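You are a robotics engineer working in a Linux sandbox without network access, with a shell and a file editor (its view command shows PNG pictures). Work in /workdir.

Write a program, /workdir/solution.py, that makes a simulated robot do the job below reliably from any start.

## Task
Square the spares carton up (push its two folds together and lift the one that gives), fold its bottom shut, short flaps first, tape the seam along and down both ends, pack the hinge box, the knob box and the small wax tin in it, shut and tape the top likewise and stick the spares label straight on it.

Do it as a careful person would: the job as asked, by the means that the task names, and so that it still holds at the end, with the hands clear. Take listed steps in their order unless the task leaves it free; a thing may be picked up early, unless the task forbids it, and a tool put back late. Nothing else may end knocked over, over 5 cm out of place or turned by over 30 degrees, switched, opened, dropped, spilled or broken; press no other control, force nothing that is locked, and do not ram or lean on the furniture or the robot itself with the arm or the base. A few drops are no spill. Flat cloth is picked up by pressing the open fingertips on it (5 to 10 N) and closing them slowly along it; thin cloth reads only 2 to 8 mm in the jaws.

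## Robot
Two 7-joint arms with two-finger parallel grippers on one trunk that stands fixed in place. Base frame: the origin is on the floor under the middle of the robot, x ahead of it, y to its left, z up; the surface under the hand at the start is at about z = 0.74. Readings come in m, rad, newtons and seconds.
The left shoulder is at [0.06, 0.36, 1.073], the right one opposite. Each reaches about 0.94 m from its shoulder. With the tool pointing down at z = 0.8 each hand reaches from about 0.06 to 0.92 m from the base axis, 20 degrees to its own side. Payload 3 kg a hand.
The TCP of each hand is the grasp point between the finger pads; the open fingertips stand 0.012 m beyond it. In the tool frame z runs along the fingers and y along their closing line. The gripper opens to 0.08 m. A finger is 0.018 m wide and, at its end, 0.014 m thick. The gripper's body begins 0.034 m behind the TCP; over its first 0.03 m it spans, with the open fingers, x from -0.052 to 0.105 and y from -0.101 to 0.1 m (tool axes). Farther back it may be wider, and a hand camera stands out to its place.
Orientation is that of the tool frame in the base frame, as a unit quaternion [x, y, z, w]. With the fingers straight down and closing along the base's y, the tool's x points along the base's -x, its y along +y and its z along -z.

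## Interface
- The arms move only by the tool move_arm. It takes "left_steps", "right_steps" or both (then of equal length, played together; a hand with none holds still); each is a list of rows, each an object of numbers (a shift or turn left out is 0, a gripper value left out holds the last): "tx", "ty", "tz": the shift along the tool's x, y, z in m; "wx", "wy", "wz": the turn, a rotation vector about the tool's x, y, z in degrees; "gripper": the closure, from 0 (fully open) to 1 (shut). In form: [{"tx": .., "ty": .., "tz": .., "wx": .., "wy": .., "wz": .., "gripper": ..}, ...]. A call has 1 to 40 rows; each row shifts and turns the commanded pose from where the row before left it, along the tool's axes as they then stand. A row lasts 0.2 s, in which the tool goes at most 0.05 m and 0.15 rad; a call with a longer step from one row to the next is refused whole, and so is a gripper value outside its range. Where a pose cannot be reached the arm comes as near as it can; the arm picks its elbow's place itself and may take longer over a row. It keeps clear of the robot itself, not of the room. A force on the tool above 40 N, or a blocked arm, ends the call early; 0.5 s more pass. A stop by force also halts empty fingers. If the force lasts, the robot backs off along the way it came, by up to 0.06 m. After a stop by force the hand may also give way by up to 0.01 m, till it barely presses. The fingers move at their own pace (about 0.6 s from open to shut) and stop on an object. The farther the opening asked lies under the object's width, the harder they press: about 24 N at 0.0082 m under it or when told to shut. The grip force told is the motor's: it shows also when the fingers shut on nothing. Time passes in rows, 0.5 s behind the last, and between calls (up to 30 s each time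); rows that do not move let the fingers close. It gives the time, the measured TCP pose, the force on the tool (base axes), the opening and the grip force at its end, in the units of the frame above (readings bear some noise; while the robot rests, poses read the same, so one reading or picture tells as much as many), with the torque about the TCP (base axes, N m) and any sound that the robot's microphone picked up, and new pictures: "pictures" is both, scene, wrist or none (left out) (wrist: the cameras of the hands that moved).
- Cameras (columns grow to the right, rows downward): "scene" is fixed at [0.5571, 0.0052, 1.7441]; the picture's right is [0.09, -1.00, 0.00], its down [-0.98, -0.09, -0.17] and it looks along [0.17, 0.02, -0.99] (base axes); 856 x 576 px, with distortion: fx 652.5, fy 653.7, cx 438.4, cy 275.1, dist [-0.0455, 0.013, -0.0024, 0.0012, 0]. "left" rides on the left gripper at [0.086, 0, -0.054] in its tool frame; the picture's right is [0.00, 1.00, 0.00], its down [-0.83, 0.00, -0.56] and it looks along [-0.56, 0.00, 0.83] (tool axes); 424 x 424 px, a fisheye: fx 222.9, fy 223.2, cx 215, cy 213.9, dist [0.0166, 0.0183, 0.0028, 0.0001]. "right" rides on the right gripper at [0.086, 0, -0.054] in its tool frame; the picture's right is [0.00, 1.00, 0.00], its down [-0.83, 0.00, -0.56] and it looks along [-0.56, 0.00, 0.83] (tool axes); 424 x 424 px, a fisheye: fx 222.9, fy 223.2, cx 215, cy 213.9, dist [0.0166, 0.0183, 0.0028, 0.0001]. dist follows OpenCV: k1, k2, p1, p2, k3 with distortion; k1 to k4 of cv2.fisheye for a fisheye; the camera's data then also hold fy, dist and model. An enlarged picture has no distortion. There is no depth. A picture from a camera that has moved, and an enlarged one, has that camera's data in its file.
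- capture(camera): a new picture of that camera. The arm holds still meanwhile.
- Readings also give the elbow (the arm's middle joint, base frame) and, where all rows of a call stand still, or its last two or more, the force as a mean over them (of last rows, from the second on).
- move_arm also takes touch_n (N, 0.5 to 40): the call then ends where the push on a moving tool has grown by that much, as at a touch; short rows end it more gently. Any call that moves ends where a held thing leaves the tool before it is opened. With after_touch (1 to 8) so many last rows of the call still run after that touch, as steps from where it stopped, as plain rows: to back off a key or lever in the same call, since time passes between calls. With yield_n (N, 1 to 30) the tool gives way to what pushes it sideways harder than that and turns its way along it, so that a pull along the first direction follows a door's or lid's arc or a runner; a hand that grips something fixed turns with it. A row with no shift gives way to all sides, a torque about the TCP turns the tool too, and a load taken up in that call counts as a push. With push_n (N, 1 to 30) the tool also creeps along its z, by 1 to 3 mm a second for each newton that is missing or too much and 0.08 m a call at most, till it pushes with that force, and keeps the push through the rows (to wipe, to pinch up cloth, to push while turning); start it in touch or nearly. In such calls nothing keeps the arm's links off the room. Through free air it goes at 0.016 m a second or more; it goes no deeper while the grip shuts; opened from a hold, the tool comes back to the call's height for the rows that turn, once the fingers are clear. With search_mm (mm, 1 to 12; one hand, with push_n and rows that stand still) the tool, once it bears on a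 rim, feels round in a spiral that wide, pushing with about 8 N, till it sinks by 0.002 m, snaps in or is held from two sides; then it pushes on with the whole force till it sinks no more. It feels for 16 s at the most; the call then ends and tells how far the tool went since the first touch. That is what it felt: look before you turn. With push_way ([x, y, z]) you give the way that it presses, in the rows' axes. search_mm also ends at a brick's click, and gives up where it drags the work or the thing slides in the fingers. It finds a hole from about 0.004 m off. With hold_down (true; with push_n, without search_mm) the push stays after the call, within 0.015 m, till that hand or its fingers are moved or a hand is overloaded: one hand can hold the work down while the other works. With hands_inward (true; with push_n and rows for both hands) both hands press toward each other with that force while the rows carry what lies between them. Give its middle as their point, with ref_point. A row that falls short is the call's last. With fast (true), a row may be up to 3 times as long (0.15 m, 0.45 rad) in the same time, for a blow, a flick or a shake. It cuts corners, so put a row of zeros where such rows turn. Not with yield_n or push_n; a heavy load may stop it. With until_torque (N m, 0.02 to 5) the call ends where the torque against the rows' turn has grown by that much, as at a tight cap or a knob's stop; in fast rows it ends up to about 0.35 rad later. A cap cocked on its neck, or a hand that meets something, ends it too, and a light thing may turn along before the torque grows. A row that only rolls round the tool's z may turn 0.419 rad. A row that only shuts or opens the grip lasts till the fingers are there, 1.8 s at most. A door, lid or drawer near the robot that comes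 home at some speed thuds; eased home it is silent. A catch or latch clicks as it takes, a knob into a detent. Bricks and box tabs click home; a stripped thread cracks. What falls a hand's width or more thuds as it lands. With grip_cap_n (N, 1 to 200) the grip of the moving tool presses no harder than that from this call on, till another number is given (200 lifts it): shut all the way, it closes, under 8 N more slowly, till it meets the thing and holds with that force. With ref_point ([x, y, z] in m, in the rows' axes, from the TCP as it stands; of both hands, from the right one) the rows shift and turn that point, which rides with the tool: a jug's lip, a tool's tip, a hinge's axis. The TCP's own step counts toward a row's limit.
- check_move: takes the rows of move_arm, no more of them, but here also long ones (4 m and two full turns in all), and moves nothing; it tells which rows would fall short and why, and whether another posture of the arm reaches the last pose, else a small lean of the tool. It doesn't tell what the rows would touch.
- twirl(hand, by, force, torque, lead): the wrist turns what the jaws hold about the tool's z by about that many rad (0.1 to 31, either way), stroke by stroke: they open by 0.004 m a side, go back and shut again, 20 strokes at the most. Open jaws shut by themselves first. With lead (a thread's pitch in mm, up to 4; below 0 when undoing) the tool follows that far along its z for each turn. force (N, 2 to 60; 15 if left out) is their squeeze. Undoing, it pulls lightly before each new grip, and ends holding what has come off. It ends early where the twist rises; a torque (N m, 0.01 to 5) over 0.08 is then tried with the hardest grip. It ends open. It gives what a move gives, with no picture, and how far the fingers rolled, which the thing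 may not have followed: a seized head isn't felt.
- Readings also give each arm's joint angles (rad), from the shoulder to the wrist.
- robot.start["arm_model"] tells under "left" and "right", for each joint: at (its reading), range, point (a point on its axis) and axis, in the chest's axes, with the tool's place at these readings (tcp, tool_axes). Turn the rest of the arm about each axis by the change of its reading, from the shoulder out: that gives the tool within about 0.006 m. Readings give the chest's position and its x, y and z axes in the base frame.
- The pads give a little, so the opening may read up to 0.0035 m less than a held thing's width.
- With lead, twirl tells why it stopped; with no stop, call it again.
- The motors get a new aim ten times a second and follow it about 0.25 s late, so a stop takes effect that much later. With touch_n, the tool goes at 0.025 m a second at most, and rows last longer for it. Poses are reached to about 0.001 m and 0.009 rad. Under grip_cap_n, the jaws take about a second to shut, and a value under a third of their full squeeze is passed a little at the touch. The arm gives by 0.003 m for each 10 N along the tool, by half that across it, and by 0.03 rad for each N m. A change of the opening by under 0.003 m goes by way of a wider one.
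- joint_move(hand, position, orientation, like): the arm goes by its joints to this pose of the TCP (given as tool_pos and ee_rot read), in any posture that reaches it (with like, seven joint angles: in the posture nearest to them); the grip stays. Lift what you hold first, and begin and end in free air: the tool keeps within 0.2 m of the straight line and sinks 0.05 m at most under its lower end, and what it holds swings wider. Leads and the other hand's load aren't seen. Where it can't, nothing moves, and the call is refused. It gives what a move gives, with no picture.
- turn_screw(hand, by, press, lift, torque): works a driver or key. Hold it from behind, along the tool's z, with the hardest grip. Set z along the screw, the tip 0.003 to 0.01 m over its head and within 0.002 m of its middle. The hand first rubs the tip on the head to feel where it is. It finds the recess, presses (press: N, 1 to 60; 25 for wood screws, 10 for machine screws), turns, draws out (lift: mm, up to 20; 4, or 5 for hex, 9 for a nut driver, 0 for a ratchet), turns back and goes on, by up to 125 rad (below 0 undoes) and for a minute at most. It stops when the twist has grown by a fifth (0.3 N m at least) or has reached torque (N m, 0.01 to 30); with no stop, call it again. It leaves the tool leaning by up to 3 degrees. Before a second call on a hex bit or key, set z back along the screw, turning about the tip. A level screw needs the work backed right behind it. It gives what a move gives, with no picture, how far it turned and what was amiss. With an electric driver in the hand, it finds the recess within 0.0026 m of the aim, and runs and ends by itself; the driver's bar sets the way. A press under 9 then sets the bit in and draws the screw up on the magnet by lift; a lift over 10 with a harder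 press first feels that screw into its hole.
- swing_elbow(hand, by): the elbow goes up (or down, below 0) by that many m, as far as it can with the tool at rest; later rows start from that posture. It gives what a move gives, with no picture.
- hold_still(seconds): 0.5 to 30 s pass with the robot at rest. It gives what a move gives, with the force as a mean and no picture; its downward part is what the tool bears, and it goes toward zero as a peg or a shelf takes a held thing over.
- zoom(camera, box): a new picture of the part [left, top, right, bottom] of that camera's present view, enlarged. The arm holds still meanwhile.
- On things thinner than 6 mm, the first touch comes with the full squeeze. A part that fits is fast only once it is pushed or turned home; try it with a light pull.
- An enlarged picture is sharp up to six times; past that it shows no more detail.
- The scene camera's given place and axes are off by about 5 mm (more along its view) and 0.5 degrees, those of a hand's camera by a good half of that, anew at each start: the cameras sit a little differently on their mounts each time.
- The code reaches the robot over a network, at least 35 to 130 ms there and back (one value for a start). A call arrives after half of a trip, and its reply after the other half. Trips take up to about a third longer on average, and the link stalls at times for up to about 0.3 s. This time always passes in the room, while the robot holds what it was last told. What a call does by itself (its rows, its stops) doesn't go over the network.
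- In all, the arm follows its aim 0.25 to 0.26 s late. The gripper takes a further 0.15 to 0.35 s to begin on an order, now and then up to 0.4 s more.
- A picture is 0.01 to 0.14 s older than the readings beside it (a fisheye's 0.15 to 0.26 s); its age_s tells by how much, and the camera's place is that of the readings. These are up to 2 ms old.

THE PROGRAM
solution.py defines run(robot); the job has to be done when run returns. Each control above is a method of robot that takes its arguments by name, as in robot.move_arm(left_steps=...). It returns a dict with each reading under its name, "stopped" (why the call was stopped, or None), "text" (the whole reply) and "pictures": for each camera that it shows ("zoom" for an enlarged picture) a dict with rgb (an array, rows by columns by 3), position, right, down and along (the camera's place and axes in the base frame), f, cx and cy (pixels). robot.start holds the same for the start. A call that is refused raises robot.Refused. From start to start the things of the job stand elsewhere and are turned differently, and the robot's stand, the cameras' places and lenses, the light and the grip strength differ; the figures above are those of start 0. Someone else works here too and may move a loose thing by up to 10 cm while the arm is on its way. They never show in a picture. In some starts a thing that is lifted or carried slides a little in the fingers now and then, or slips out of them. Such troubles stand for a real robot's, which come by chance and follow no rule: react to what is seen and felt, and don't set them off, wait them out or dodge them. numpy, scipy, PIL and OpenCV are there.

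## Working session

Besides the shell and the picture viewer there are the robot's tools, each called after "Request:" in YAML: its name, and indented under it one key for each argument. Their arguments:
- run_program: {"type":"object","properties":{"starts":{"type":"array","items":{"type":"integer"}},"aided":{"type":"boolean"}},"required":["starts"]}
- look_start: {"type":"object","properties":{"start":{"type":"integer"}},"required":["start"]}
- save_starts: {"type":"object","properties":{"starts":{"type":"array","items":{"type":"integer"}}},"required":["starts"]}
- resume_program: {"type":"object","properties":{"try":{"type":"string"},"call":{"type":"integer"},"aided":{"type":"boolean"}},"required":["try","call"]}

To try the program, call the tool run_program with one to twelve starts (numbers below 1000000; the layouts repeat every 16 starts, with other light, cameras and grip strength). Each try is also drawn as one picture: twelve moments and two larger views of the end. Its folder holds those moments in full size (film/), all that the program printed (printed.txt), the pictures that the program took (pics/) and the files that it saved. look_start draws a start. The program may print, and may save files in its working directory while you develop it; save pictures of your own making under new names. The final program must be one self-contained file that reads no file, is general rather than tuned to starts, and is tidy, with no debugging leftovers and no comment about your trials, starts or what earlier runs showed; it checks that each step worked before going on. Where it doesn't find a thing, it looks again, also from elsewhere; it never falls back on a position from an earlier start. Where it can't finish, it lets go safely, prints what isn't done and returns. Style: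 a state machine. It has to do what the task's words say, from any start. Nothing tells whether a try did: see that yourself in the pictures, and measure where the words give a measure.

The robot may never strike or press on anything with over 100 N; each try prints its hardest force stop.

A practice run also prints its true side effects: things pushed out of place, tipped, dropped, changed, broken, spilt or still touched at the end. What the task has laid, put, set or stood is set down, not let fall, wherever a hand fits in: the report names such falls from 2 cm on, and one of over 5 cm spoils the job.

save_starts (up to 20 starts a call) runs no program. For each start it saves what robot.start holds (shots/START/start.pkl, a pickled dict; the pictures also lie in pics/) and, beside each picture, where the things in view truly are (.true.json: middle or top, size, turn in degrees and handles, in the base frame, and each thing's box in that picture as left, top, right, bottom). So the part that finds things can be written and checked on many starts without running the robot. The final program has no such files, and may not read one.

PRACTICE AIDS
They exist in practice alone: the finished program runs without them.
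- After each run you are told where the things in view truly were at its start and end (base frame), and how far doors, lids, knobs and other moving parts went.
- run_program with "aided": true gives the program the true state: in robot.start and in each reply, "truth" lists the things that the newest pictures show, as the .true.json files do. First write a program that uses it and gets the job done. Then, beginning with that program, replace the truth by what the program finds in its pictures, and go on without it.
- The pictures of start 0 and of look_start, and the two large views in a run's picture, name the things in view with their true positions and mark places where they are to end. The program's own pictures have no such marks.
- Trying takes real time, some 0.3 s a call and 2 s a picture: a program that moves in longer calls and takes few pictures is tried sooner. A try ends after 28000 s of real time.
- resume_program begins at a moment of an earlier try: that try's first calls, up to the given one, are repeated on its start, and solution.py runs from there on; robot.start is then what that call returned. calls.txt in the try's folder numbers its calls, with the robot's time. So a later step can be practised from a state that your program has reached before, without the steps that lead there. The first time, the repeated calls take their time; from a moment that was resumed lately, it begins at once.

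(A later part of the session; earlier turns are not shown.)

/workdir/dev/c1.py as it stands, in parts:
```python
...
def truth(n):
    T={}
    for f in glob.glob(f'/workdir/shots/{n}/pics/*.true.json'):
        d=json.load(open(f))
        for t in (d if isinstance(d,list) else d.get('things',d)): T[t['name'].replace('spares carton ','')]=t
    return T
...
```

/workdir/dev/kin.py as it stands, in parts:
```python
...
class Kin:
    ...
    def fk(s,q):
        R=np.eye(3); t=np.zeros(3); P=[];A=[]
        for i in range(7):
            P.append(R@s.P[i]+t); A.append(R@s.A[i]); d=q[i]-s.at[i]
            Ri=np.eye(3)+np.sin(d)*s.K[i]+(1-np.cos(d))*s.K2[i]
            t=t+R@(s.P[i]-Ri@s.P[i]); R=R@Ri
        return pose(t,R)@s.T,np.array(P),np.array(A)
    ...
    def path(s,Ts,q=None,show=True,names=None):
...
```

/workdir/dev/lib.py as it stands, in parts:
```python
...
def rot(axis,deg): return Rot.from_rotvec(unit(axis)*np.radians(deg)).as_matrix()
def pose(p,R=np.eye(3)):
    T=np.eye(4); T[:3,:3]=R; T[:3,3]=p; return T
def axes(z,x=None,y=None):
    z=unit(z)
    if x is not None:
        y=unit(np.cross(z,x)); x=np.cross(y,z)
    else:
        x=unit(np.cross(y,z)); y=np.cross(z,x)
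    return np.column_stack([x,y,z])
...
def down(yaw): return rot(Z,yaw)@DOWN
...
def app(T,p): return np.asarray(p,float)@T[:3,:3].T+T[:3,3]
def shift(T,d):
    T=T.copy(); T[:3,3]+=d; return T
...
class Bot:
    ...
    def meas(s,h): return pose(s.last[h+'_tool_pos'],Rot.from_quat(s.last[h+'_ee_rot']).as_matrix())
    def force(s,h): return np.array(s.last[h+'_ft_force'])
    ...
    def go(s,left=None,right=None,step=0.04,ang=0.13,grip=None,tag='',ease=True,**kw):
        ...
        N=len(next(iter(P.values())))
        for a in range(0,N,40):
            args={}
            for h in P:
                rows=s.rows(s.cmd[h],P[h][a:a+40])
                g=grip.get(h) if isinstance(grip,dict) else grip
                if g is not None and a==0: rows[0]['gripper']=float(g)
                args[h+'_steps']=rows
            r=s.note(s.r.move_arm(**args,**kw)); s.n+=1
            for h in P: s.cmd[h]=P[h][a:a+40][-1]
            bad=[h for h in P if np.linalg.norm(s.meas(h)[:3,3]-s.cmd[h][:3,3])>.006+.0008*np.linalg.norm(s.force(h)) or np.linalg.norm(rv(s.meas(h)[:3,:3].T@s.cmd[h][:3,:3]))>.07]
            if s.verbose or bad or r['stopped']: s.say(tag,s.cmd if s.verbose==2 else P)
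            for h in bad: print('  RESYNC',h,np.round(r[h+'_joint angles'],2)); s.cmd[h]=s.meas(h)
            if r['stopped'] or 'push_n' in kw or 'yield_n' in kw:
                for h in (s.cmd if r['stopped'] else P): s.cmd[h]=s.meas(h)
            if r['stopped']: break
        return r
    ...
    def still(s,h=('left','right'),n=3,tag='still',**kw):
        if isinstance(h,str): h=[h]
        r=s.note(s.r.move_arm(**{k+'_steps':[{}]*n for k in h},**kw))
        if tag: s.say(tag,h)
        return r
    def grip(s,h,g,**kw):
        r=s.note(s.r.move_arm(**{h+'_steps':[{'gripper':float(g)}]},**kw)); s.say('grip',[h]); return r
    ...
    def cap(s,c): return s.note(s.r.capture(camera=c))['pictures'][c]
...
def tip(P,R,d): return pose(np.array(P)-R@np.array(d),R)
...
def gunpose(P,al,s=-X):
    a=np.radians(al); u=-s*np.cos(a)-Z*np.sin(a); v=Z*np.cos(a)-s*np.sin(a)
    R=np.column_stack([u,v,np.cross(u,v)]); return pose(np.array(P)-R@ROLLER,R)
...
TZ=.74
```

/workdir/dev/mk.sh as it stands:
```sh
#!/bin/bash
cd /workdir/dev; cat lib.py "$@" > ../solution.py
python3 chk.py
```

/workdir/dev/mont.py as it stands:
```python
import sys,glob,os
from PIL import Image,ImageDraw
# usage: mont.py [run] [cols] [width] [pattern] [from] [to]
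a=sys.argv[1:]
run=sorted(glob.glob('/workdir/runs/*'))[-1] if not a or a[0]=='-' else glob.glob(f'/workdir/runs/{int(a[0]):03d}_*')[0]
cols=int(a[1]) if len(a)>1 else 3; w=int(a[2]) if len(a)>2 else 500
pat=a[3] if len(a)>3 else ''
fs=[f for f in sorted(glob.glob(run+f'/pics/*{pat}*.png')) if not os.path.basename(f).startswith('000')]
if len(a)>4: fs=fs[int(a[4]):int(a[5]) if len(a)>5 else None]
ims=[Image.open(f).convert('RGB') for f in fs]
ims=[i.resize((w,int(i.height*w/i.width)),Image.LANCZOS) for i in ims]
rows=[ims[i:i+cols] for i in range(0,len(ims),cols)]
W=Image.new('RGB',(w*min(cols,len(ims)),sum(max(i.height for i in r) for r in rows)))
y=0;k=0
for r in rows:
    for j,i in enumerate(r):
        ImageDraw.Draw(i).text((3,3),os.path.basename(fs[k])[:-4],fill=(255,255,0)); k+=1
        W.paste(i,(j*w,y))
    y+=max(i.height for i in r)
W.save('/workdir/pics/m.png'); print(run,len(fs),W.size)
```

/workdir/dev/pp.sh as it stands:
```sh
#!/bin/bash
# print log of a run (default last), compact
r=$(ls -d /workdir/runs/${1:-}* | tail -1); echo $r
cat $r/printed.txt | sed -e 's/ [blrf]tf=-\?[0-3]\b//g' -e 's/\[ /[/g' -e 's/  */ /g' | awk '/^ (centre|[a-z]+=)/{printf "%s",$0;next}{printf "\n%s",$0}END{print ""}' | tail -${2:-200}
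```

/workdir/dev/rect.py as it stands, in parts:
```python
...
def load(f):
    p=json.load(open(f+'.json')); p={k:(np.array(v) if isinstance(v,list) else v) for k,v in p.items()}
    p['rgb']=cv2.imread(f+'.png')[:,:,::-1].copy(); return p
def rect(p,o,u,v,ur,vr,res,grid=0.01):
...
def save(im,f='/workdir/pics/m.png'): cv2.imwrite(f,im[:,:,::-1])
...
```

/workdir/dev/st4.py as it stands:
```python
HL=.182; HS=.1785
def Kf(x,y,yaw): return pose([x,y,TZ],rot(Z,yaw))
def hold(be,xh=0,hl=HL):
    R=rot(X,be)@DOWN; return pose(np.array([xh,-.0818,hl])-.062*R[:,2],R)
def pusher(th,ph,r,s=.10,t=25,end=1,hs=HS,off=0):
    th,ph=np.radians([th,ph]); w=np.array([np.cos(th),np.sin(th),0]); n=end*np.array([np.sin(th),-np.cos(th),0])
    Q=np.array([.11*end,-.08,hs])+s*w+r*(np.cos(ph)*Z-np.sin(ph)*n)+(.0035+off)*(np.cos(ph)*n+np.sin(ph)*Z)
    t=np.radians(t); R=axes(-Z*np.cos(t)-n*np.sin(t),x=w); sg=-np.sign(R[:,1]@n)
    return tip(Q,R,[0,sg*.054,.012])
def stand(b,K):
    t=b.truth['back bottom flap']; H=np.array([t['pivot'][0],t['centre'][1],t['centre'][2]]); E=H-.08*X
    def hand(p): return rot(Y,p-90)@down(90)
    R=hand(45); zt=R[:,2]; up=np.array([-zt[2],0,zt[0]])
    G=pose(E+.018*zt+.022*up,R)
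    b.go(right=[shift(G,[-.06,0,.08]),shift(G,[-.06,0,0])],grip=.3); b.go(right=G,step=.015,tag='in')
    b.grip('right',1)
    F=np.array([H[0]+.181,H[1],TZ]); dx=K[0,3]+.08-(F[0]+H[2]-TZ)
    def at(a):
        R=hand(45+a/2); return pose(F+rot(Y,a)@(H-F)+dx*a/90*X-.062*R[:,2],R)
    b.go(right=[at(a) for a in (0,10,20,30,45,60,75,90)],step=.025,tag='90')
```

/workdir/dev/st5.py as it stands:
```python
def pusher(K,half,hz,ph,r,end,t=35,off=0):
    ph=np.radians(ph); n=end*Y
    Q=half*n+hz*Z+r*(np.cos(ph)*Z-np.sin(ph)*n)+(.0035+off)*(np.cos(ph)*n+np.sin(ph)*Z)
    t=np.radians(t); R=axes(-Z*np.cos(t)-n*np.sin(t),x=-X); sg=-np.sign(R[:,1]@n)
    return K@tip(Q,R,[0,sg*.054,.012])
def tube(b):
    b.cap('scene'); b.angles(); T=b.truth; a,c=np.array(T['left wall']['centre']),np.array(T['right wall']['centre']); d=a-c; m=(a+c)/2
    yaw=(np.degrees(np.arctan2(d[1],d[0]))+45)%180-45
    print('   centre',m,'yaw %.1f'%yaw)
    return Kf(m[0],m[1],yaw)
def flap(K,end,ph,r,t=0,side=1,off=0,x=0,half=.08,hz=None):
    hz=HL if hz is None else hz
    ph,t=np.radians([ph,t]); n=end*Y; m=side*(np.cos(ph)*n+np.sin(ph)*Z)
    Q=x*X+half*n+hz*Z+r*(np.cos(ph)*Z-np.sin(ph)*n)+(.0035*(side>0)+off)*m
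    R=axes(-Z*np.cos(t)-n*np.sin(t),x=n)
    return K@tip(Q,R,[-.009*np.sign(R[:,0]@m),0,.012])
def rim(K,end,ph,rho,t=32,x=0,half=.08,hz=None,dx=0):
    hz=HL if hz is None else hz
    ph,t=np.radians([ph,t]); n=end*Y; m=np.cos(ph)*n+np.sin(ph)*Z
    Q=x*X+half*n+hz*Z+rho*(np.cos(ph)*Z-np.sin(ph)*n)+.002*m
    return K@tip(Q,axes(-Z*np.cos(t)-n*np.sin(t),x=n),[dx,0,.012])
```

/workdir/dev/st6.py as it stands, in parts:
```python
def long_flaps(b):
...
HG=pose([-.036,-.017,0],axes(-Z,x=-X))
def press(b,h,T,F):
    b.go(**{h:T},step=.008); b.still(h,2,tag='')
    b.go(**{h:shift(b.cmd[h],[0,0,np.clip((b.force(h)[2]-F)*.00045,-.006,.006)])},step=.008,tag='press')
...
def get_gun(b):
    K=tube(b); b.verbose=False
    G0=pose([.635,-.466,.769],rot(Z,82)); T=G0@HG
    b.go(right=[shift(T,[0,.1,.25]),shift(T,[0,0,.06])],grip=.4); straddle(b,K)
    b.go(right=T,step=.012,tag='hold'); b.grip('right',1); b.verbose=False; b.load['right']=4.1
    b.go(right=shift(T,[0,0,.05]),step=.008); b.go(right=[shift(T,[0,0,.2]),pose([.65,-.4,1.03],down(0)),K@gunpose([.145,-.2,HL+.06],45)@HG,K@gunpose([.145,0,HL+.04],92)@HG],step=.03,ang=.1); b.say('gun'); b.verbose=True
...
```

```bash
cd /workdir/dev; cat > k5.py <<'E'
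from kin import *
kl=Kin('left'); kr=Kin('right')
H=pose([-.036,-.017,0],axes(-Z,x=-X))
print(kr.lo,kr.hi)
for xc,yc,top in ((.64,-.045,.9255),(.64,.08,.9255),(.64,-.12,.9255),(.64,0,.85)):
    G0=pose([.635,-.466,.769],rot(Z,82)); T=G0@H
    W=[shift(T,[0,0,.06]),T,shift(T,[0,0,.2]),pose([.63,-.35,1.03],down(0)),gunpose([xc+.145,yc-.1,top+.06],30)@H]
    W+=[gunpose([xc+x,yc,top+z],a)@H for x,z,a in ((.145,.04,92),(.126,-.05,92),(.126,.012,92),(0,.012,65))]
    q,w,e=kr.path(W,show=False); print(xc,yc,top,w,e)
    kr.path([gunpose([xc+x,yc,top+z],a)@H for x,z,a in ((-.126,.012,25),(-.126,-.055,20),(-.126,-.055,62))],q)
def sq(s,c,rho,tau,half=.0835):
    R=rot(Y,rho)@rot(X,s*tau)@axes(-s*Y,x=Z)
    return tip(np.array(c)+[0,s*half,0],R,[0,0,.012])
for yc in (-.1,0,.1):
  for s,k in ((1,kl),(-1,kr)):
   for d in (-1,1):
    W=[pose([.64,yc+s*.2,1.05],down(90*s)),sq(s,[.64,yc,1.0],0,22,.15),sq(s,[.64,yc,1.0],d*90,0,.15),sq(s,[.64,yc,1.0],d*180,-35,.15),sq(s,[.64,yc,.85],d*180,-35),sq(s,[.62,yc,.94],d*180,0),sq(s,[.62,yc,.94],d*90,0),sq(s,[.62,yc,.94],0,0),sq(s,[.64,yc,.815],0,22)]
    q,w,e=k.path(W,show=False); print('flip',yc,s,d,round(w,2),round(e,4))
E
python3 k5.py
```

```text
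[-2.8623 -1.7279 -2.8623  0.1047 -2.8623 -0.576  -3.6477] [2.8623 1.7279 2.8623 3.0369 2.8623 3.1241 2.0769]
0.64 -0.045 0.9255 0.778469346229478 1.0614200257698085e-13
0 [ 0.37 -0.04  1.04] q [-0.17 -0.27  0.56  2.81  1.96  1.49 -0.57] m0.22 j4 e0.000/0.000 elbow [ 0.05 -0.31  1.4 ]
1 [ 0.36 -0.04  0.96] q [-0.21  0.05  0.59  2.78  1.92  1.43 -0.93] m0.26 j4 e0.000/0.000 elbow [ 0.15 -0.33  1.38]
2 [ 0.46 -0.04  1.04] q [-0.26  0.01  0.56  2.54  1.82  1.4   0.08] m0.50 j4 e0.000/0.000 elbow [ 0.14 -0.34  1.39]
0.64 0.08 0.9255 0.33083048865964537 0.0003002465769298952
0 [0.37 0.08 1.04] q [-0.2  -0.06  0.91  2.59  2.21  1.23 -0.64] m0.45 j4 e0.000/0.000 elbow [ 0.1  -0.3   1.39]
1 [0.36 0.08 0.96] q [-0.32  0.35  1.02  2.55  2.14  1.1  -1.06] m0.49 j4 e0.000/0.000 elbow [ 0.22 -0.34  1.36]
2 [0.46 0.08 1.04] q [-0.61  0.43  1.26  2.32  1.89  0.91 -0.06] m0.71 j4 e0.000/0.000 elbow [ 0.23 -0.38  1.35]
0.64 -0.12 0.9255 0.8019880908774231 3.1325297688586125e-14
0 [ 0.37 -0.12  1.04] q [-0.3  -0.31  0.42  2.87  1.73  1.62 -0.57] m0.16 j4 e0.000/0.000 elbow [ 0.04 -0.32  1.4 ]
1 [ 0.36 -0.12  0.96] q [-0.32  0.    0.44  2.84  1.69  1.53 -0.92] m0.20 j4 e0.000/0.000 elbow [ 0.14 -0.35  1.39]
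2 [ 0.46 -0.12  1.04] q [-0.33 -0.03  0.42  2.59  1.65  1.53  0.09] m0.45 j4 e0.000/0.000 elbow [ 0.13 -0.35  1.39]
0.64 0 0.85 0.6259483672375508 3.0694165399028075e-13
0 [0.37 0.   0.97] q [-0.43  0.14  0.93  2.69  2.    1.31 -0.86] m0.34 j4 e0.000/0.000 elbow [ 0.17 -0.34  1.38]
1 [0.36 0.   0.89] q [-0.48  0.59  0.9   2.61  1.87  1.1  -1.23] m0.43 j4 e0.000/0.000 elbow [ 0.28 -0.4   1.31]
2 [0.46 0.   0.97] q [-0.71  0.56  1.13  2.43  1.71  0.98 -0.17] m0.61 j4 e0.000/0.000 elbow [ 0.26 -0.43  1.32]
flip -0.1 1 -1 0.23 0.0
flip -0.1 1 1 0.0 0.6304
flip -0.1 -1 -1 0.43 0.0
flip -0.1 -1 1 0.0 0.5599
flip 0 1 -1 0.29 0.0
flip 0 1 1 0.0 0.5984
flip 0 -1 -1 0.3 0.0
flip 0 -1 1 0.0 0.5981
flip 0.1 1 -1 0.43 0.0
flip 0.1 1 1 0.0 0.56
flip 0.1 -1 -1 0.27 0.0
flip 0.1 -1 1 0.0 0.6303
```

```bash
cd /workdir/dev; cat > st7.py <<'E'
def tape(b,top=HL+.0035,a0=92,a1=22):
    K=tube(b); b.verbose=False
    G=lambda x,z,a: K@gunpose([x,0,top+z],a)@HG
    Ls=lambda z: K@tip([.0,.06,top+z],rot(X,-42)@down(-90),[.009,0,.012])
    b.go(right=[G(.145,.04,a0),G(.138,-.055,a0)],step=.02); b.verbose=True
    r=b.go(right=G(.120,-.055,a0),step=.004,tag='touch')
    if 'rip' not in str(r.get('heard')): print('NO RIP'); return
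    b.go(right=[G(.120,-.003,a0)]+[G(.1115+.008*np.cos(np.radians(a)),-.001+.008*np.sin(np.radians(a)),a0) for a in (30,60,90)]+[G(.1,.007,a0)],step=.006,tag='over')
    b.go(right=G(.06,.007,85),step=.008,tag='top'); b.verbose=False
    b.go(left=[shift(b.cmd['left'],[-.01,0,.05]),shift(Ls(.05),[-.04,.03,0]),Ls(.02)]); press(b,'left',Ls(-.006),16); K=tube(b); b.verbose=2
    b.go(right=[G(-.02,.005,55),G(-.1,.001,a1)],step=.015,tag='end')
    for x,z in ((-.112,.001),(-.122,-.002),(-.127,-.009),(-.124,-.018),(-.119,-.022)): b.go(right=G(x,z,a1),step=.004,tag=f'edge{x,z}')
    b.go(right=G(-.119,-.055,a1),step=.006,tag='down')
    for a in (40,50,56,62,70):
        r=b.go(right=G(-.120-.00045*max(0,a-50),-.055,a),step=.008,tag=f'cut{a}')
        if 'snap' in str(r.get('heard')): break
    b.verbose=False
    b.go(right=G(-.16,-.055,a),step=.008,tag='away')
    b.go(right=[G(-.17,.06,55),K@gunpose([-.1,-.15,top+.08],45)@HG],left=shift(b.cmd['left'],[0,.04,.1]))
def put_gun(b):
    G0=pose([.635,-.466,.769],rot(Z,82)); T=G0@HG
    b.go(right=[pose([.55,-.4,1.03],down(0)),shift(T,[0,0,.2]),shift(T,[0,0,.02])],step=.03,ang=.1); b.verbose=True
    b.go(right=shift(T,[0,0,-.004]),touch_n=4,tag='set'); b.grip('right',.4); b.load['right']=0; b.verbose=False
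    b.go(right=shift(T,[0,0,.2]))
def inspect(b):
    K=tube(b); b.verbose=False
    b.go(left=[pose([.65,.2,1.05],down(-90)),pose(app(K,[-.16,0,HL+.04]),down(0))]); b.cap('left')
    b.go(left=pose([.6,.2,1.08],down(-90)))
def sq(K,s,z,rho,tau,half=.0835,x=0):
    R=rot(Y,rho)@rot(X,s*tau)@axes(-s*Y,x=Z)
    return K@tip([x,s*half,z],R,[0,0,.012])
def flip(b):
    K=tube(b); b.verbose=False; h=.075
    def both(z,rho,tau,gap,K=K): return {k:sq(K,s,z+(.009*(1-np.cos(np.radians(tau)))),rho,tau,.0835+gap+.009*abs(np.sin(np.radians(tau)))) for k,s in (('left',1),('right',-1))}
    def seq(W,**kw): return b.go(left=[w['left'] for w in W],right=[w['right'] for w in W],**kw)
    z0=HL+.0035-h
    b.go(left=K@pose([0,.17,.3],down(-90)),right=K@pose([0,-.17,.3],down(90)),grip=0)
    seq([both(.22,-180,-38,.04),both(z0,-180,-38,.02)]); b.verbose=True
    seq([both(z0,-180,-38,-.005)],step=.005,tag='squeeze'); b.cap('scene')
    seq([both(z0+.03,-180,-38,-.005)],step=.01,tag='lift')
    seq([both(.2,-180,0,-.0035)],step=.02,ang=.08,tag='level')
    for r in (-90,0): seq([both(.2,r-45,0,-.0035),both(.2,r,0,-.0035)],ang=.12,tag=f'roll{r}'); 
    seq([both(h+.03,0,24,-.004)],step=.02,ang=.08,tag='tilt'); tube(b)
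    seq([both(h-.003,0,24,-.004)],touch_n=3,tag='set')
    z=b.meas('left')[2,3]; print(z)
    b.go(left=shift(b.meas('left'),[0,.03,.005]),right=shift(b.meas('right'),[0,-.03,.005]),step=.008); b.verbose=False
    b.go(left=[shift(b.cmd['left'],[0,.02,.1]),K@pose([0,.2,.3],down(90))],right=[shift(b.cmd['right'],[0,-.02,.1]),K@pose([0,-.2,.3],down(-90))]); tube(b)
    for k in ('back top flap','left top flap','inside'): print(b.truth[k])
HL2=.1055; HS2=.102
def spread(b,hz):
    K=tube(b); up=[0,0,.06]; b.verbose=False
    fl=lambda *a: flap(K,*a,hz=hz)
    L=fl(1,0,.066,12,-1,.008); R=fl(-1,0,.045,8,-1,.012)
    b.go(left=K@pose([0,.2,.3],down(0)),right=K@pose([0,-.2,.3],down(0)))
    b.go(left=[shift(L,up),L],right=[shift(R,up),R],grip=.5,tag='in')
    b.go(left=[fl(1,p,.066,12,-1) for p in (0,-15,-30,-45,-65)],right=[fl(-1,p,.045,8,-1) for p in (2,-5,-6,-6,-5)],step=.012,tag='60')
    b.go(left=fl(1,-65,.066,12,-1,.04),right=fl(-1,0,.045,8,-1,.008),step=.012,tag='off')
    b.go(right=[K@pose([0,-.068,hz+.105],rot(X,10)@down(90)),K@pose([0,-.25,.3],down(45))],left=shift(b.cmd['left'],[0,.1,.1]))
def pack(b):
    for name,rho in (('hinge box',25),('knob box',-25),('small wax tin',0)):
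        K=tube(b); t=b.truth[name]; c=np.array(t['centre']); sz=t['size']; b.verbose=False
        yaw=(t['yaw']+150)%180-150 if rho else -60
        P=pose([c[0],c[1],TZ+sz[2]+.001],down(yaw))
        b.go(left=[shift(P,[0,0,.22]),shift(P,[0,0,.04])],grip=0); b.go(left=P,step=.012); b.grip('left',1)
        b.go(left=shift(P,[0,0,.22]),step=.03); b.still('left'); b.load['left']=-b.force('left')[2]
        R=rot(Y,-rho)@down(-90)
        D=lambda z: K@pose(np.array([.068*np.sin(np.radians(rho)),-.022,z+.012]),R)
        b.go(left=[D(.25),D(.19)],step=.03); b.verbose=True
        b.go(left=D(.007+sz[2]-.011+.025*abs(np.sin(np.radians(rho)))),touch_n=3,tag='lower'); b.cap('left'); tube(b); print(b.truth[name])
        b.grip('left',1-(sz[1]+.014)/.08); b.load['left']=0; b.verbose=False
        b.go(left=D(.21),step=.02); b.go(left=shift(D(.25),[0,.2,0])); tube(b); print(b.truth[name])
E
cat > e13.py <<'E'
def run(robot):
    b=Bot(robot); long_flaps(b); get_gun(b); tape(b); put_gun(b); inspect(b); flip(b); spread(b,HL2); pack(b)
E
./mk.sh st4.py st5.py st6.py st7.py e13.py
```

```text
(no output)
```

Request:
resume_program:
  try: "018_start3"
  call: 59
  aided: true

```text
start 3: the program ran to its end; ended at 343 s after 127 calls; force stops 0; side effects: hinge box was let fall 4 cm into its place; picture: runs/026_start3/film.png
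truly, at the start (base frame, m): hinge box middle [0.779, 0.282, 0.755], turned 172.0 degrees; spares carton inside top [0.655, 0.0, 0.823], turned -90.0 degrees; knob box middle [0.597, 0.29, 0.758], turned -70.0 degrees; small wax tin middle [0.757, 0.182, 0.757], turned 26.0 degrees; spares label middle [0.815, -0.4, 0.815], turned -90.0 degrees; spares carton back bottom flap middle [0.609, -0.16, 0.751], turned to 0.0 degrees (shut 90.0, open 0.0); spares carton left bottom flap middle [0.613, 0.03, 0.748], turned to 0.0 degrees (shut 90.0, open 0.0); red tape gun middle [0.635, -0.466, 0.769], turned 82.0 degrees; spares carton back wall middle [0.7, -0.16, 0.751], turned to 178.0 degrees (shut 90.0, open 0.0); spares carton front bottom flap middle [0.609, 0.0, 0.742], turned to 0.0 degrees (shut 90.0, open 0.0); spares carton left wall middle [0.7, 0.03, 0.748], turned to 2.0 degrees (shut 90.0, open 0.0); spares carton back top flap middle [0.791, -0.16, 0.751], turned to 0.0 degrees (shut 90.0, open 0.0); label feeder middle [0.841, -0.4, 0.777], turned -90.0 degrees
truly, at the end (base frame, m): spares carton middle [0.64, -0.117, 0.792], turned 178.0 degrees; hinge box middle [0.685, -0.061, 0.762], turned 88.0 degrees; spares carton inside top [0.642, -0.035, 0.748], turned 178.0 degrees; knob box middle [0.595, -0.055, 0.765], turned -91.0 degrees; small wax tin middle [0.642, -0.052, 0.797], turned -7.0 degrees; spares label middle [0.815, -0.4, 0.815], turned -90.0 degrees; spares carton back top flap middle [0.645, 0.066, 0.879], turned to -27.6 degrees (shut 90.0, open 0.0); spares carton back wall middle [0.644, 0.047, 0.792], turned to 90.5 degrees (shut 90.0, open 0.0); spares carton front top flap middle [0.64, -0.118, 0.884], turned to -1.5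 degrees (shut 90.0, open 0.0); spares carton right top flap middle [0.531, -0.032, 0.88], turned to 0.8 degrees (shut 90.0, open 0.0); spares carton left top flap middle [0.754, -0.039, 0.88], turned to -0.9 degrees (shut 90.0, open 0.0); spares carton back bottom flap middle [0.643, 0.006, 0.742], turned to 90.1 degrees (shut 90.0, open 0.0); spares carton right wall middle [0.53, -0.031, 0.792], turned to 89.5 degrees (shut 90.0, open 0.0); spares carton left wall middle [0.754, -0.039, 0.792], turned to 89.5 degrees (shut 90.0, open 0.0); red tape gun middle [0.634, -0.47, 0.769], turned 82.0 degrees; spares carton right bottom flap middle [0.571, -0.033, 0.746], turned to 89.8 degrees (shut 90.0, open 0.0)
truly, parts that move: spares carton back bottom flap turns from 90 (shut) to 0 (open) degrees: 0 at the start, -61.5 to 90.3 on the way, 90.1 at the end; spares carton left bottom flap turns from 90 (shut) to 0 (open) degrees: 0 at the start, 0 to 90 on the way, 89.8 at the end; spares carton back wall turns from 90 (shut) to 0 (open) degrees: 178 at the start, 90.4 to 178 on the way, 90.5 at the end; spares carton front bottom flap turns from 90 (shut) to 0 (open) degrees: 0 at the start, -9.4 to 90.3 on the way, 90.1 at the end; spares carton left wall turns from 90 (shut) to 0 (open) degrees: 2 at the start, 2 to 89.6 on the way, 89.5 at the end; spares carton back top flap turns from 90 (shut) to 0 (open) degrees: 0 at the start, -59.2 to 4.3 on the way, -27.6 at the end; spares carton right bottom flap turns from 90 (shut) to 0 (open) degrees: 68.4 at the start, 68.3 to 90 on the way, 89.8 at the end; spares carton right wall turns from 90 (shut) to 0 (open) degrees: 87.1 at the start, 86.4 to 89.6 on the way, 89.5 at the end
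.777, 0.826]}
[287] grip l:[ 0.678 -0.06 0.816] e[ 1. -0. 0.] 0.2d F[ 0.2 -0.1 -0.6] w61.5 the left forearm leant on something, up to 10 N=
    bbf=90 btf=-28 bw=90 fbf=90 ftf=-2 lbf=90 ltf=-1 lw=90 rbf=90 rtf=1 rw=90
   centre [ 0.642  -0.0355  0.792 ] yaw -1.8
{'name': 'hinge box', 'centre': [0.685, -0.061, 0.762], 'size': [0.1, 0.048, 0.03], 'yaw': 88.0, 'tilt': 0, 'foot_top_z': [0.747, 0.777]}
    bbf=90 btf=-28 bw=90 fbf=90 ftf=-2 lbf=90 ltf=-1 lw=90 rbf=90 rtf=1 rw=90
   centre [ 0.642  -0.0355  0.792 ] yaw -1.8
[298] grip l:[0.597 0.29 0.776] e[ 0. 0. -1.] 0.4d F[0.4 0.2 0.8] w51.5
[302] still l:[0.599 0.288 0.996] e[ 2. -2. -1.] 0.2d F[ 0.4 -0.1 -0.6] w51.5
[312] lower l:[ 0.611 -0.056 0.799] e[-2. 1. 5.] 0.3d F[-0.1 -0.1 -1.2] w51.5 STOP row 6 (left hand): the force on the tool changed by as much as w
    bbf=90 btf=-28 bw=90 fbf=90 ftf=-2 lbf=90 ltf=-1 lw=90 rbf=90 rtf=1 rw=90
   centre [ 0.642 -0.035  0.792] yaw -2.0
{'name': 'knob box', 'centre': [0.603, -0.056, 0.782], 'size': [0.085, 0.052, 0.036], 'yaw': -92.0, 'tilt': 25, 'foot_top_z': [0.755, 0.81]}
[313] grip l:[ 0.612 -0.056 0.799] e[ 1. -0. 0.] 0.0d F[-0.8 0.4 0.5] w66.4
    bbf=90 btf=-28 bw=90 fbf=90 ftf=-2 lbf=90 ltf=-1 lw=90 rbf=90 rtf=1 rw=90
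   centre [ 0.642 -0.035  0.792] yaw -2.0
{'name': 'knob box', 'centre': [0.595, -0.055, 0.765], 'size': [0.085, 0.052, 0.036], 'yaw': -91.0, 'tilt': 0, 'foot_top_z': [0.747, 0.783]}
    bbf=90 btf=-28 bw=90 fbf=90 ftf=-2 lbf=90 ltf=-1 lw=90 rbf=90 rtf=1 rw=90
   centre [ 0.642 -0.035  0.792] yaw -2.0
[324] grip l:[0.758 0.181 0.776] e[ 1. -1. 0.] 0.2d F[-0.1 -0.8 0.1] w54.0
[328] still l:[0.756 0.182 0.992] e[-1. 0. -3.] 0.5d F[ 1.6 0.1 -1.3] w54.0
[337] lower l:[ 0.641 -0.054 0.818] e[-0. 3. 36.] 0.3d F[ 0.2 0.6 -0.3] w54.0 STOP row 4 (left hand): the force on the tool changed by as much as w
  RESYNC left [ 0.14  0.96  0.62  1.46 -0.63  0.93 -0.66]
    bbf=90 btf=-28 bw=90 fbf=90 ftf=-2 lbf=90 ltf=-1 lw=90 rbf=90 rtf=1 rw=90
   centre [ 0.642 -0.035  0.792] yaw -2.0
{'name': 'small wax tin', 'centre': [0.641, -0.053, 0.8], 'size': [0.056, 0.056, 0.034], 'yaw': -7.0, 'tilt': 0, 'foot_top_z': [0.783, 0.817]}
[338] grip l:[ 0.641 -0.053 0.818] e[0. 1. 0.] 0.0d F[ 0.3 0.3 -0.1] w70.2
    bbf=90 btf=-28 bw=90 fbf=90 ftf=-2 lbf=90 ltf=-1 lw=90 rbf=90 rtf=1 rw=90
   centre [ 0.642 -0.035  0.792] yaw -2.0
{'name': 'small wax tin', 'centre': [0.642, -0.052, 0.797], 'size': [0.056, 0.056, 0.034], 'yaw': -7.0, 'tilt': 8, 'foot_top_z': [0.776, 0.818]}
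```

```bash
cd /workdir; dev/pp.sh 026 | sed -n '13,200p' | cut -c1-260 | sed -e 's/ l:\[0.6[0-9]* [-0-9. ]*0.93[0-9 ]*\] e\[[^]]*\] [0-9.]*d / l:/' | head -64; python3 dev/mont.py 26 4 380 left
```

```text
[136] 54 l:[0.609 -0.04 0.977] e[-0. 0. 0.] 0.5d F[-0.3 -0.2 2.9] w60.4
[137] 66 l:[0.609 -0.04 0.966] e[-0. 1. 2.] 0.5d F[-0.3 0. 4.9] w42.0
[139] 80 l:[0.609 -0.04 0.952] e[0. 1. 3.] 0.6d F[0.6 -0.5 6. ] w30.7
[140] l:F[1.9 -0.8 11. ] w30.5
[142] press l:F[0.4 1.2 15.6] w30.5 bbf=90 bw=90 fbf=90 lbf=90 lw=90 rbf=90 rw=90 centre [0.64 -0.04 0.871] yaw -1.5
[144] hold r:[0.648 -0.502 0.768] e[1. 2. -1.] 0.3d F[1.1 0. -0.2] w48.0
[146] grip r:[0.648 -0.502 0.768] e[2. 2. -1.] 0.2d F[-1.4 -0.6 0.7] w22.0
[158] gun l:F[0.8 -0.4 16.2] w30.9 r:[0.824 -0.044 1.139] e[-0. 1. 1.] 0.8d F[0.5 -0.9 -3.1] w22.0 bbf=90 bw=90 fbf=90 lbf=90 lw=90 rbf=90 rw=90 centre [0.64 -0.041 0.871] yaw -1.5
[162] touch r:[0.8 -0.047 1.047] e[1. -1. 1.] 1.5d F[4.6 -1. -4.9] w22.0 heard=rip
[166] over r:[0.779 -0.046 1.109] e[-0. -1. 1.] 0.4d F[0. -0.2 2.3] w22.0 heard=rip, rip
[169] top r:[0.717 -0.044 1.113] e[-1. -1. 1.] 0.3d F[0.9 -0.1 3.1] w22.0 heard=rip bbf=90 bw=90 fbf=90 lbf=90 lw=90 rbf=90 rw=90 centre [0.64 -0.041 0.871] yaw -1.5
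[182] end l:F[-2.6 1. 13.9] w31.3 r:[0.387 -0.035 1.025] e[-1. -1. 1.] 0.6d F[0.5 -0.7 0.1] w22.3 heard=rip, rip, rip, rip
[183] edge(-0.112, 0.001) l:F[-2. 0. 14.2] w31.3 r:[0.375 -0.035 1.024] e[-1. -1. 1.] 0.5d F[-1.6 0.5 1. ] w22.3
[185] edge(-0.122, -0.002) l:F[-2.6 -0.3 14.3] w31.3 r:[0.366 -0.034 1.02 ] e[-0. 0. -0.] 0.2d F[-1. -0.2 -4.1] w21.9
[186] edge(-0.127, -0.009) l:F[-3. -0.2 15.4] w31.3 r:[0.36 -0.034 1.015] e[-1. -1. 1.] 0.2d F[-0.4 -0.1 -3.9] w21.9
[188] edge(-0.124, -0.018) l:F[-3.6 0.7 14.6] w31.3 r:[0.364 -0.033 1.003] e[0. 1. -1.] 0.1d F[-2. 0.1 -3.7] w21.9
[189] edge(-0.119, -0.022) l:F[1. -0.9 14.1] w31.3 r:[0.368 -0.034 1. ] e[-2. 0. -1.] 0.6d F[-6.7 1.2 -2.4] w21.9 heard=rip
[191] down l:F[3.6 -0.9 12.7] w31.1 r:[0.369 -0.032 0.966] e[-1. 2. -1.] 0.5d F[-6. 0.5 -3.7] w21.9 heard=rip
[194] cut40 l:F[3.8 -0.2 14.2] w31.1 r:[0.405 -0.035 1.009] e[-0. -0. -1.] 0.4d F[-3.4 0.3 -3.4] w21.9
[195] cut50 l:F[3.3 0.2 13. ] w31.1 r:[0.431 -0.035 1.027] e[-0. 0. -0.] 0.6d F[-4.2 1. -4.9] w21.9 heard=snap
[210] set r:[0.647 -0.505 0.768] e[-0. -1. 3.] 0.2d F[0.9 -0.3 -4. ] w21.9 STOP row 3 (right hand): the force on the tool changed by as much as
[211] grip r:[0.647 -0.505 0.768] e[0. -0. 0.] 0.0d F[0.1 -0.3 -0.1] w48.0 bbf=90 bw=90 fbf=90 lbf=90 lw=90 rbf=90 rw=90 centre [0.642 -0.04 0.871] yaw -1.0 bbf=90 bw=90 fbf=90 lbf=90 lw=90 rbf=90 rw=90 centre [0.642 -0.04 0.871] yaw -1.0
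[229] squeeze l:[0.647 0.058 0.86 ] e[3. 5. 0.] 0.2d F[-0.7 12.1 -1. ] w80.1 r:[0.641 -0.139 0.859] e[0. -6. -1.] 0.3d F[0.5 -11.1 0. ] w80.0
[230] lift l:[0.646 0.059 0.889] e[3. 5. -1.] 0.1d F[-0.8 10.3 -0.5] w80.1 r:[0.64 -0.138 0.89 ] e[-1. -5. 0.] 0.2d F[1. -9.4 0.2] w80.0
[233] level l:F[-0.5 6.8 0.9] w80.1 r:[0.64 -0.135 0.94 ] e[-0. -3. -0.] 0.3d F[0. -7.6 -0.8] w79.9
[237] roll-90 l:F[-1.1 7.7 -2. ] w80.1 r:[0.641 -0.136 0.939] e[0. -4. -1.] 0.4d F[1. -9. 1.3] w80.0
[240] roll0 l:F[-1.9 8.1 -0.2] w80.1 r:[0.641 -0.136 0.939] e[0. -4. -1.] 0.7d F[3.2 -7.6 -0.4] w80.0
[242] tilt l:[0.645 0.057 0.848] e[1. 3. -2.] 0.3d F[-1.9 6.5 0.1] w80.1 r:[0.641 -0.139 0.85 ] e[1. -5. -1.] 0.4d F[0.8 -8.1 0.1] w80.0 bbf=90 bw=90 fbf=90 lbf=90 lw=90 rbf=90 rw=90 centre [0.643 -0.0415 0.822 ] yaw -1.3
[244] set l:[0.645 0.058 0.82 ] e[1. 3. 2.] 0.4d F[-0.2 0.9 -0.5] w80.1 r:[0.641 -0.139 0.82 ] e[1. -5. 3.] 0.4d F[0. -0.8 0.5] w79.9 STOP row 3 (right hand): the force on the tool changed by as much as
0.8197
[246] l:[0.645 0.087 0.824] e[0. -1. -0.] 0.2d F[-0.7 0.7 -0.5] w80.1 r:[0.641 -0.17 0.826] e[-0. -0. 1.] 0.2d F[0.3 -0.8 0.5] w79.9 bbf=90 bw=90 fbf=90 lbf=90 lw=90 rbf=90 rw=90 centre [0.643 -0.0405 0.792 ] yaw -1.3
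{'name': 'spares carton back top flap', 'centre': [0.644, 0.04, 0.884], 'handles': [[0.644, 0.04, 0.916]], 'moves': 'turns', 'axis': [1.0, -0.02, 0.0], 'pivot': [0.644, 0.041, 0.843], 'now': 0.8, 'shut_open': [90.0, 0.0]}
{'name': 'spares carton left top flap', 'centre': [0.756, -0.043, 0.88], 'handles': [[0.756, -0.043, 0.912]], 'moves': 'turns', 'axis': [-0.02, -1.0, 0.0], 'pivot': [0.755, -0.043, 0.839], 'now': -1.2, 'shut_open': [90.0, 0.0]}
{'name': 'spares carton inside', 'top': [0.644, -0.041, 0.748], 'size': [0.208, 0.148], 'yaw': 179.0} bbf=90 bw=90 fbf=90 lbf=90 lw=90 rbf=90 rw=90 centre [0.643 -0.0405 0.792 ] yaw -1.3 bbf=90 btf=-28 bw=90 fbf=90 lbf=90 lw=90 rbf=90 rw=90 centre [0.642 -0.03
[272] grip l:[0.778 0.283 0.771] e[-1. 1. -0.] 0.1d F[0.8 -0.4 1.6] w47.8
[275] still l:[0.777 0.285 0.99 ] e[-2. 3. -1.] 0.3d F[-0.2 -0.8 -1.3] w47.8
[286] lower l:[0.677 -0.06 0.816] e[7. -2. 28.] 1.2d F[0.5 1.4 -1.3] w47.8 STOP row 5 (left hand): the arm was blocked (forearm on something out the left forearm leant on something, up to 46 N=
 RESYNC left [0.25 0.89 0.43 1.57 -1.12 0.56 -0.2 ] bbf=90 btf=-28 bw=90 fbf=90 lbf=90 lw=90 rbf=90 rw=90 centre [0.642 -0.0355 0.792 ] yaw -1.8
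{'name': 'hinge box', 'centre': [0.684, -0.061, 0.802], 'size': [0.1, 0.048, 0.03], 'yaw': 88.0, 'tilt': 26, 'foot_top_z': [0.777, 0.826]}
[287] grip l:[0.678 -0.06 0.816] e[1. -0. 0.] 0.2d F[0.2 -0.1 -0.6] w61.5 the left forearm leant on something, up to 10 N= bbf=90 btf=-28 bw=90 fbf=90 lbf=90 lw=90 rbf=90 rw=90 centre [0.642 -0.0355 0.792 ] yaw -1.8
{'name': 'hinge box', 'centre': [0.685, -0.061, 0.762], 'size': [0.1, 0.048, 0.03], 'yaw': 88.0, 'tilt': 0, 'foot_top_z': [0.747, 0.777]} bbf=90 btf=-28 bw=90 fbf=90 lbf=90 lw=90 rbf=90 rw=90 centre [0.642 -0.0355 0.792 ] yaw -1.8
[298] grip l:[0.597 0.29 0.776] e[0. 0. -1.] 0.4d F[0.4 0.2 0.8] w51.5
[302] still l:[0.599 0.288 0.996] e[2. -2. -1.] 0.2d F[0.4 -0.1 -0.6] w51.5
[312] lower l:[0.611 -0.056 0.799] e[-2. 1. 5.] 0.3d F[-0.1 -0.1 -1.2] w51.5 STOP row 6 (left hand): the force on the tool changed by as much as w bbf=90 btf=-28 bw=90 fbf=90 lbf=90 lw=90 rbf=90 rw=90 centre [0.642 -0.035 0.792] yaw -2.0
{'name': 'knob box', 'centre': [0.603, -0.056, 0.782], 'size': [0.085, 0.052, 0.036], 'yaw': -92.0, 'tilt': 25, 'foot_top_z': [0.755, 0.81]}
[313] grip l:[0.612 -0.056 0.799] e[1. -0. 0.] 0.0d F[-0.8 0.4 0.5] w66.4 bbf=90 btf=-28 bw=90 fbf=90 lbf=90 lw=90 rbf=90 rw=90 centre [0.642 -0.035 0.792] yaw -2.0
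{'name': 'knob box', 'centre': [0.595, -0.055, 0.765], 'size': [0.085, 0.052, 0.036], 'yaw': -91.0, 'tilt': 0, 'foot_top_z': [0.747, 0.783]} bbf=90 btf=-28 bw=90 fbf=90 lbf=90 lw=90 rbf=90 rw=90 centre [0.642 -0.035 0.792] yaw -2.0
[324] grip l:[0.758 0.181 0.776] e[1. -1. 0.] 0.2d F[-0.1 -0.8 0.1] w54.0
[328] still l:[0.756 0.182 0.992] e[-1. 0. -3.] 0.5d F[1.6 0.1 -1.3] w54.0
[337] lower l:[0.641 -0.054 0.818] e[-0. 3. 36.] 0.3d F[0.2 0.6 -0.3] w54.0 STOP row 4 (left hand): the force on the tool changed by as much as w
 RESYNC left [0.14 0.96 0.62 1.46 -0.63 0.93 -0.66] bbf=90 btf=-28 bw=90 fbf=90 lbf=90 lw=90 rbf=90 rw=90 centre [0.642 -0.035 0.792] yaw -2.0
{'name': 'small wax tin', 'centre': [0.641, -0.053, 0.8], 'size': [0.056, 0.056, 0.034], 'yaw': -7.0, 'tilt': 0, 'foot_top_z': [0.783, 0.817]}
[338] grip l:[0.641 -0.053 0.818] e[0. 1. 0.] 0.0d F[0.3 0.3 -0.1] w70.2 bbf=90 btf=-28 bw=90 fbf=90 lbf=90 lw=90 rbf=90 rw=90 centre [0.642 -0.035 0.792] yaw -2.0
{'name': 'small wax tin', 'centre': [0.642, -0.052, 0.797], 'size': [0.056, 0.056, 0.034], 'yaw': -7.0, 'tilt': 8, 'foot_top_z': [0.776, 0.818]}
/workdir/runs/026_start3 4 (1520, 380)
```

View /workdir/runs/026_start3/film.png

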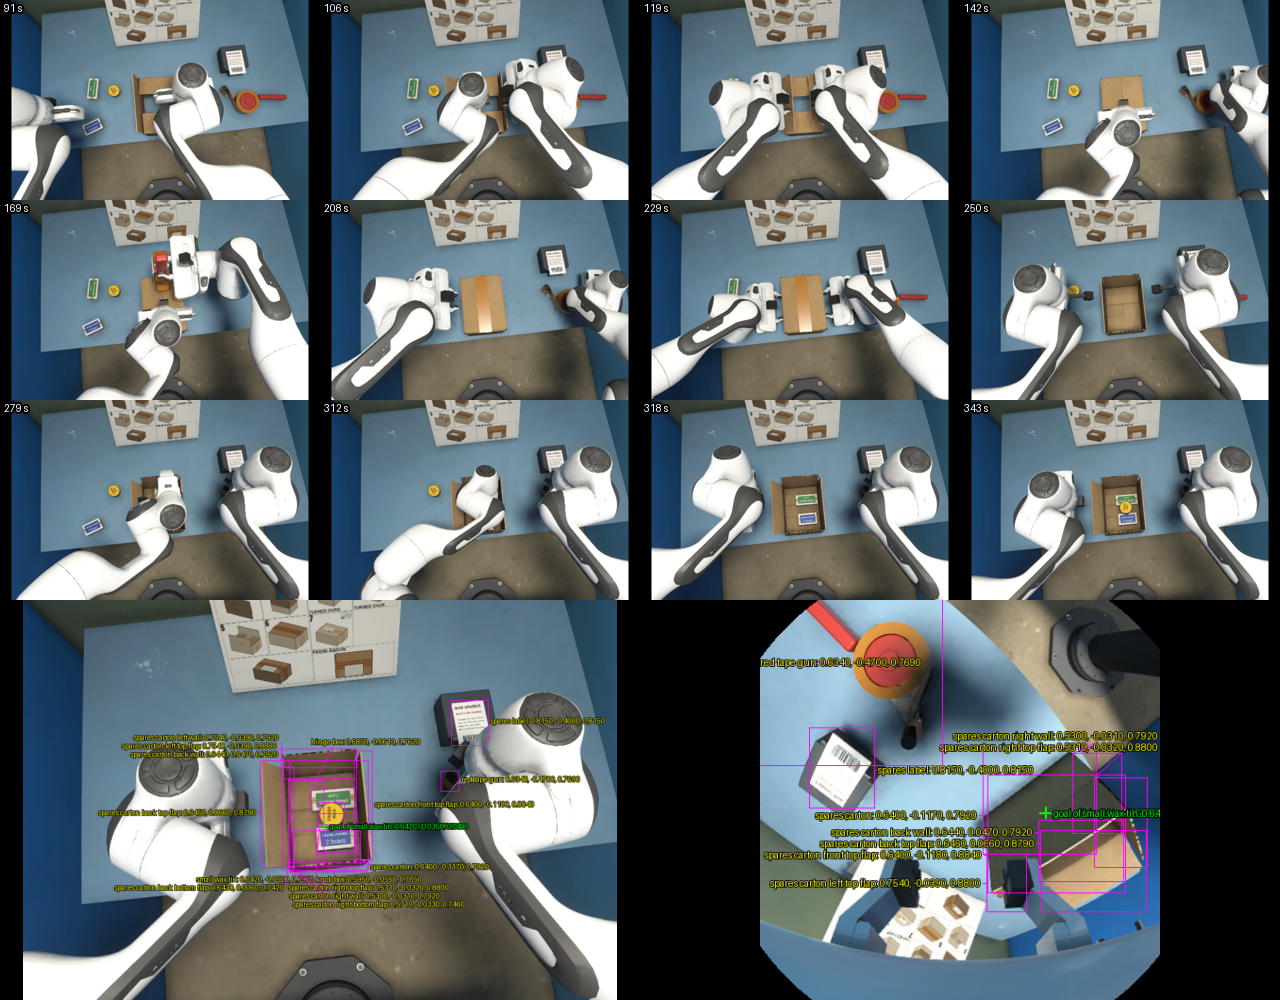

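View /workdir/pics/m.png

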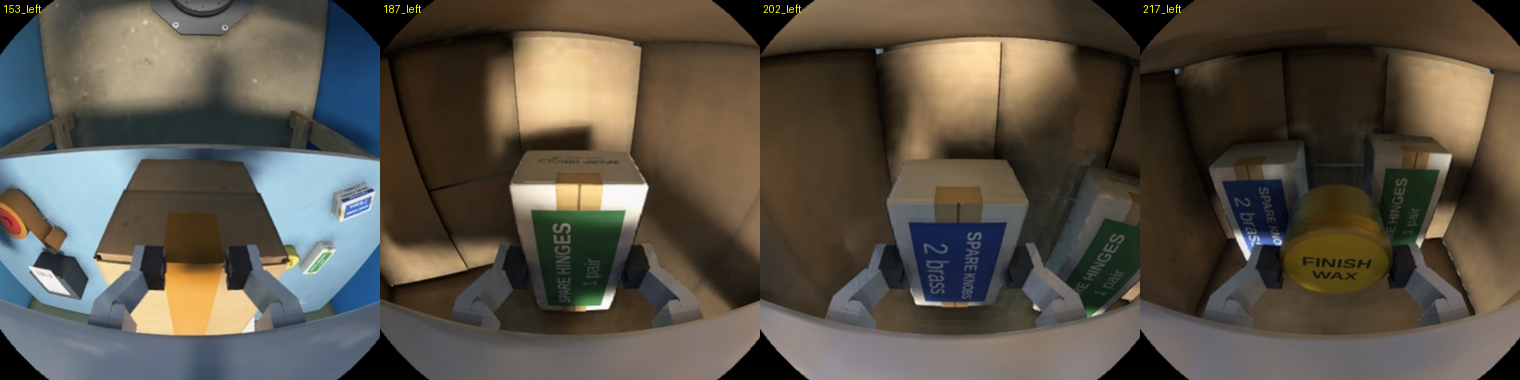

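```bash
cd /workdir; tail -62 runs/026*/calls.txt | tr '\n' ';' | sed 's/move_arm/m/g; s/ s / /g'
```

```text
125 223.9 m;126 226.8 m;127 228.8 m;128 228.8 capture;129 230.4 m;130 233.0 m;131 236.6 m;132 240.2 m;133 242.2 m;134 242.2 capture;135 244.4 m;136 246.1 m;137 249.5 m;138 249.6 capture;139 249.7 capture;140 253.1 m;141 256.8 m;142 259.2 m;143 261.0 m;144 263.9 m;145 264.0 capture;146 268.2 m;147 269.9 m;148 271.6 m;149 274.2 m;150 275.3 m;151 279.1 m;152 285.5 m;153 285.6 capture;154 285.6 capture;155 286.8 m;156 289.3 m;157 291.3 m;158 291.4 capture;159 291.4 capture;160 294.2 m;161 296.0 m;162 297.9 m;163 300.4 m;164 301.6 m;165 305.3 m;166 311.9 m;167 311.9 capture;168 312.0 capture;169 313.0 m;170 315.6 m;171 317.5 m;172 317.6 capture;173 317.6 capture;174 320.6 m;175 322.4 m;176 324.3 m;177 326.9 m;178 328.1 m;179 331.2 m;180 337.1 m;181 337.1 capture;182 337.2 capture;183 338.4 m;184 340.7 m;185 342.7 m;186 342.7 capture;
```

```bash
cd /workdir/dev; grep -n "forearm" ../runs/026*/printed.txt | cut -c1-330; python3 - <<'E'
from kin import *
k=Kin('left')
T,P,A=k.fk(np.array([0.25,0.89,0.43,1.57,-1.12,0.56,-0.2])); print(T[:3,3]); print(P); print(A)
T,P,A=k.fk(np.array([0.14,0.96,0.62,1.46,-0.63,0.93,-0.66])); print(T[:3,3]); print(P[3:])
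from rect import *
p=load('/workdir/runs/002_start6/pics/003_zoom')
import json
t={x['name']:x for x in json.load(open('/workdir/shots/6/pics/000_scene.true.json'))['things']}
f=t['label feeder']; print(f,t['spares label'])
R=rot(Z,f['yaw']); c=np.array(f['centre']); c[2]=.815
a=rect(p,c,R[:,0],R[:,1],(-.08,.08),(-.11,.08),.0003)
save(np.hstack([a,cv2.resize(p['rgb'],(int(p['rgb'].shape[1]*a.shape[0]/p['rgb'].shape[0]),a.shape[0]))]))
E
```

```text
75:[286] lower l:[ 0.677 -0.06 0.816] e[ 7. -2. 28.] 1.2d F[ 0.5 1.4 -1.3] w47.8 STOP row 5 (left hand): the arm was blocked (forearm on something out the left forearm leant on something, up to 46 N=
80:[287] grip l:[ 0.678 -0.06 0.816] e[ 1. -0. 0.] 0.2d F[ 0.2 -0.1 -0.6] w61.5 the left forearm leant on something, up to 10 N=
[ 0.6747 -0.0634  0.8176]
[[ 0.0599  0.36    1.0728]
 [ 0.0599  0.36    1.0728]
 [ 0.2978  0.2993  1.2717]
 [ 0.335   0.2542  1.2134]
 [ 0.5706  0.0289  0.9944]
 [ 0.5706  0.0289  0.9944]
 [ 0.6309 -0.0606  0.9074]]
[[ 0.      0.     -1.    ]
 [ 0.2474  0.9689  0.    ]
 [-0.7529  0.1922 -0.6295]
 [ 0.4791  0.8158 -0.3239]
 [-0.4519  0.5455  0.7058]
 [ 0.8861  0.1828  0.4259]
 [-0.4377  0.0279  0.8987]]
[ 0.6413 -0.0533  0.8149]
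[[ 0.3476  0.271   1.1991]
 [ 0.5906  0.0182  1.022 ]
 [ 0.5906  0.0182  1.022 ]
 [ 0.6419 -0.0531  0.9149]]Traceback (most recent call last):
  File "<stdin>", line 9, in <module>
KeyError: 'label feeder'
```

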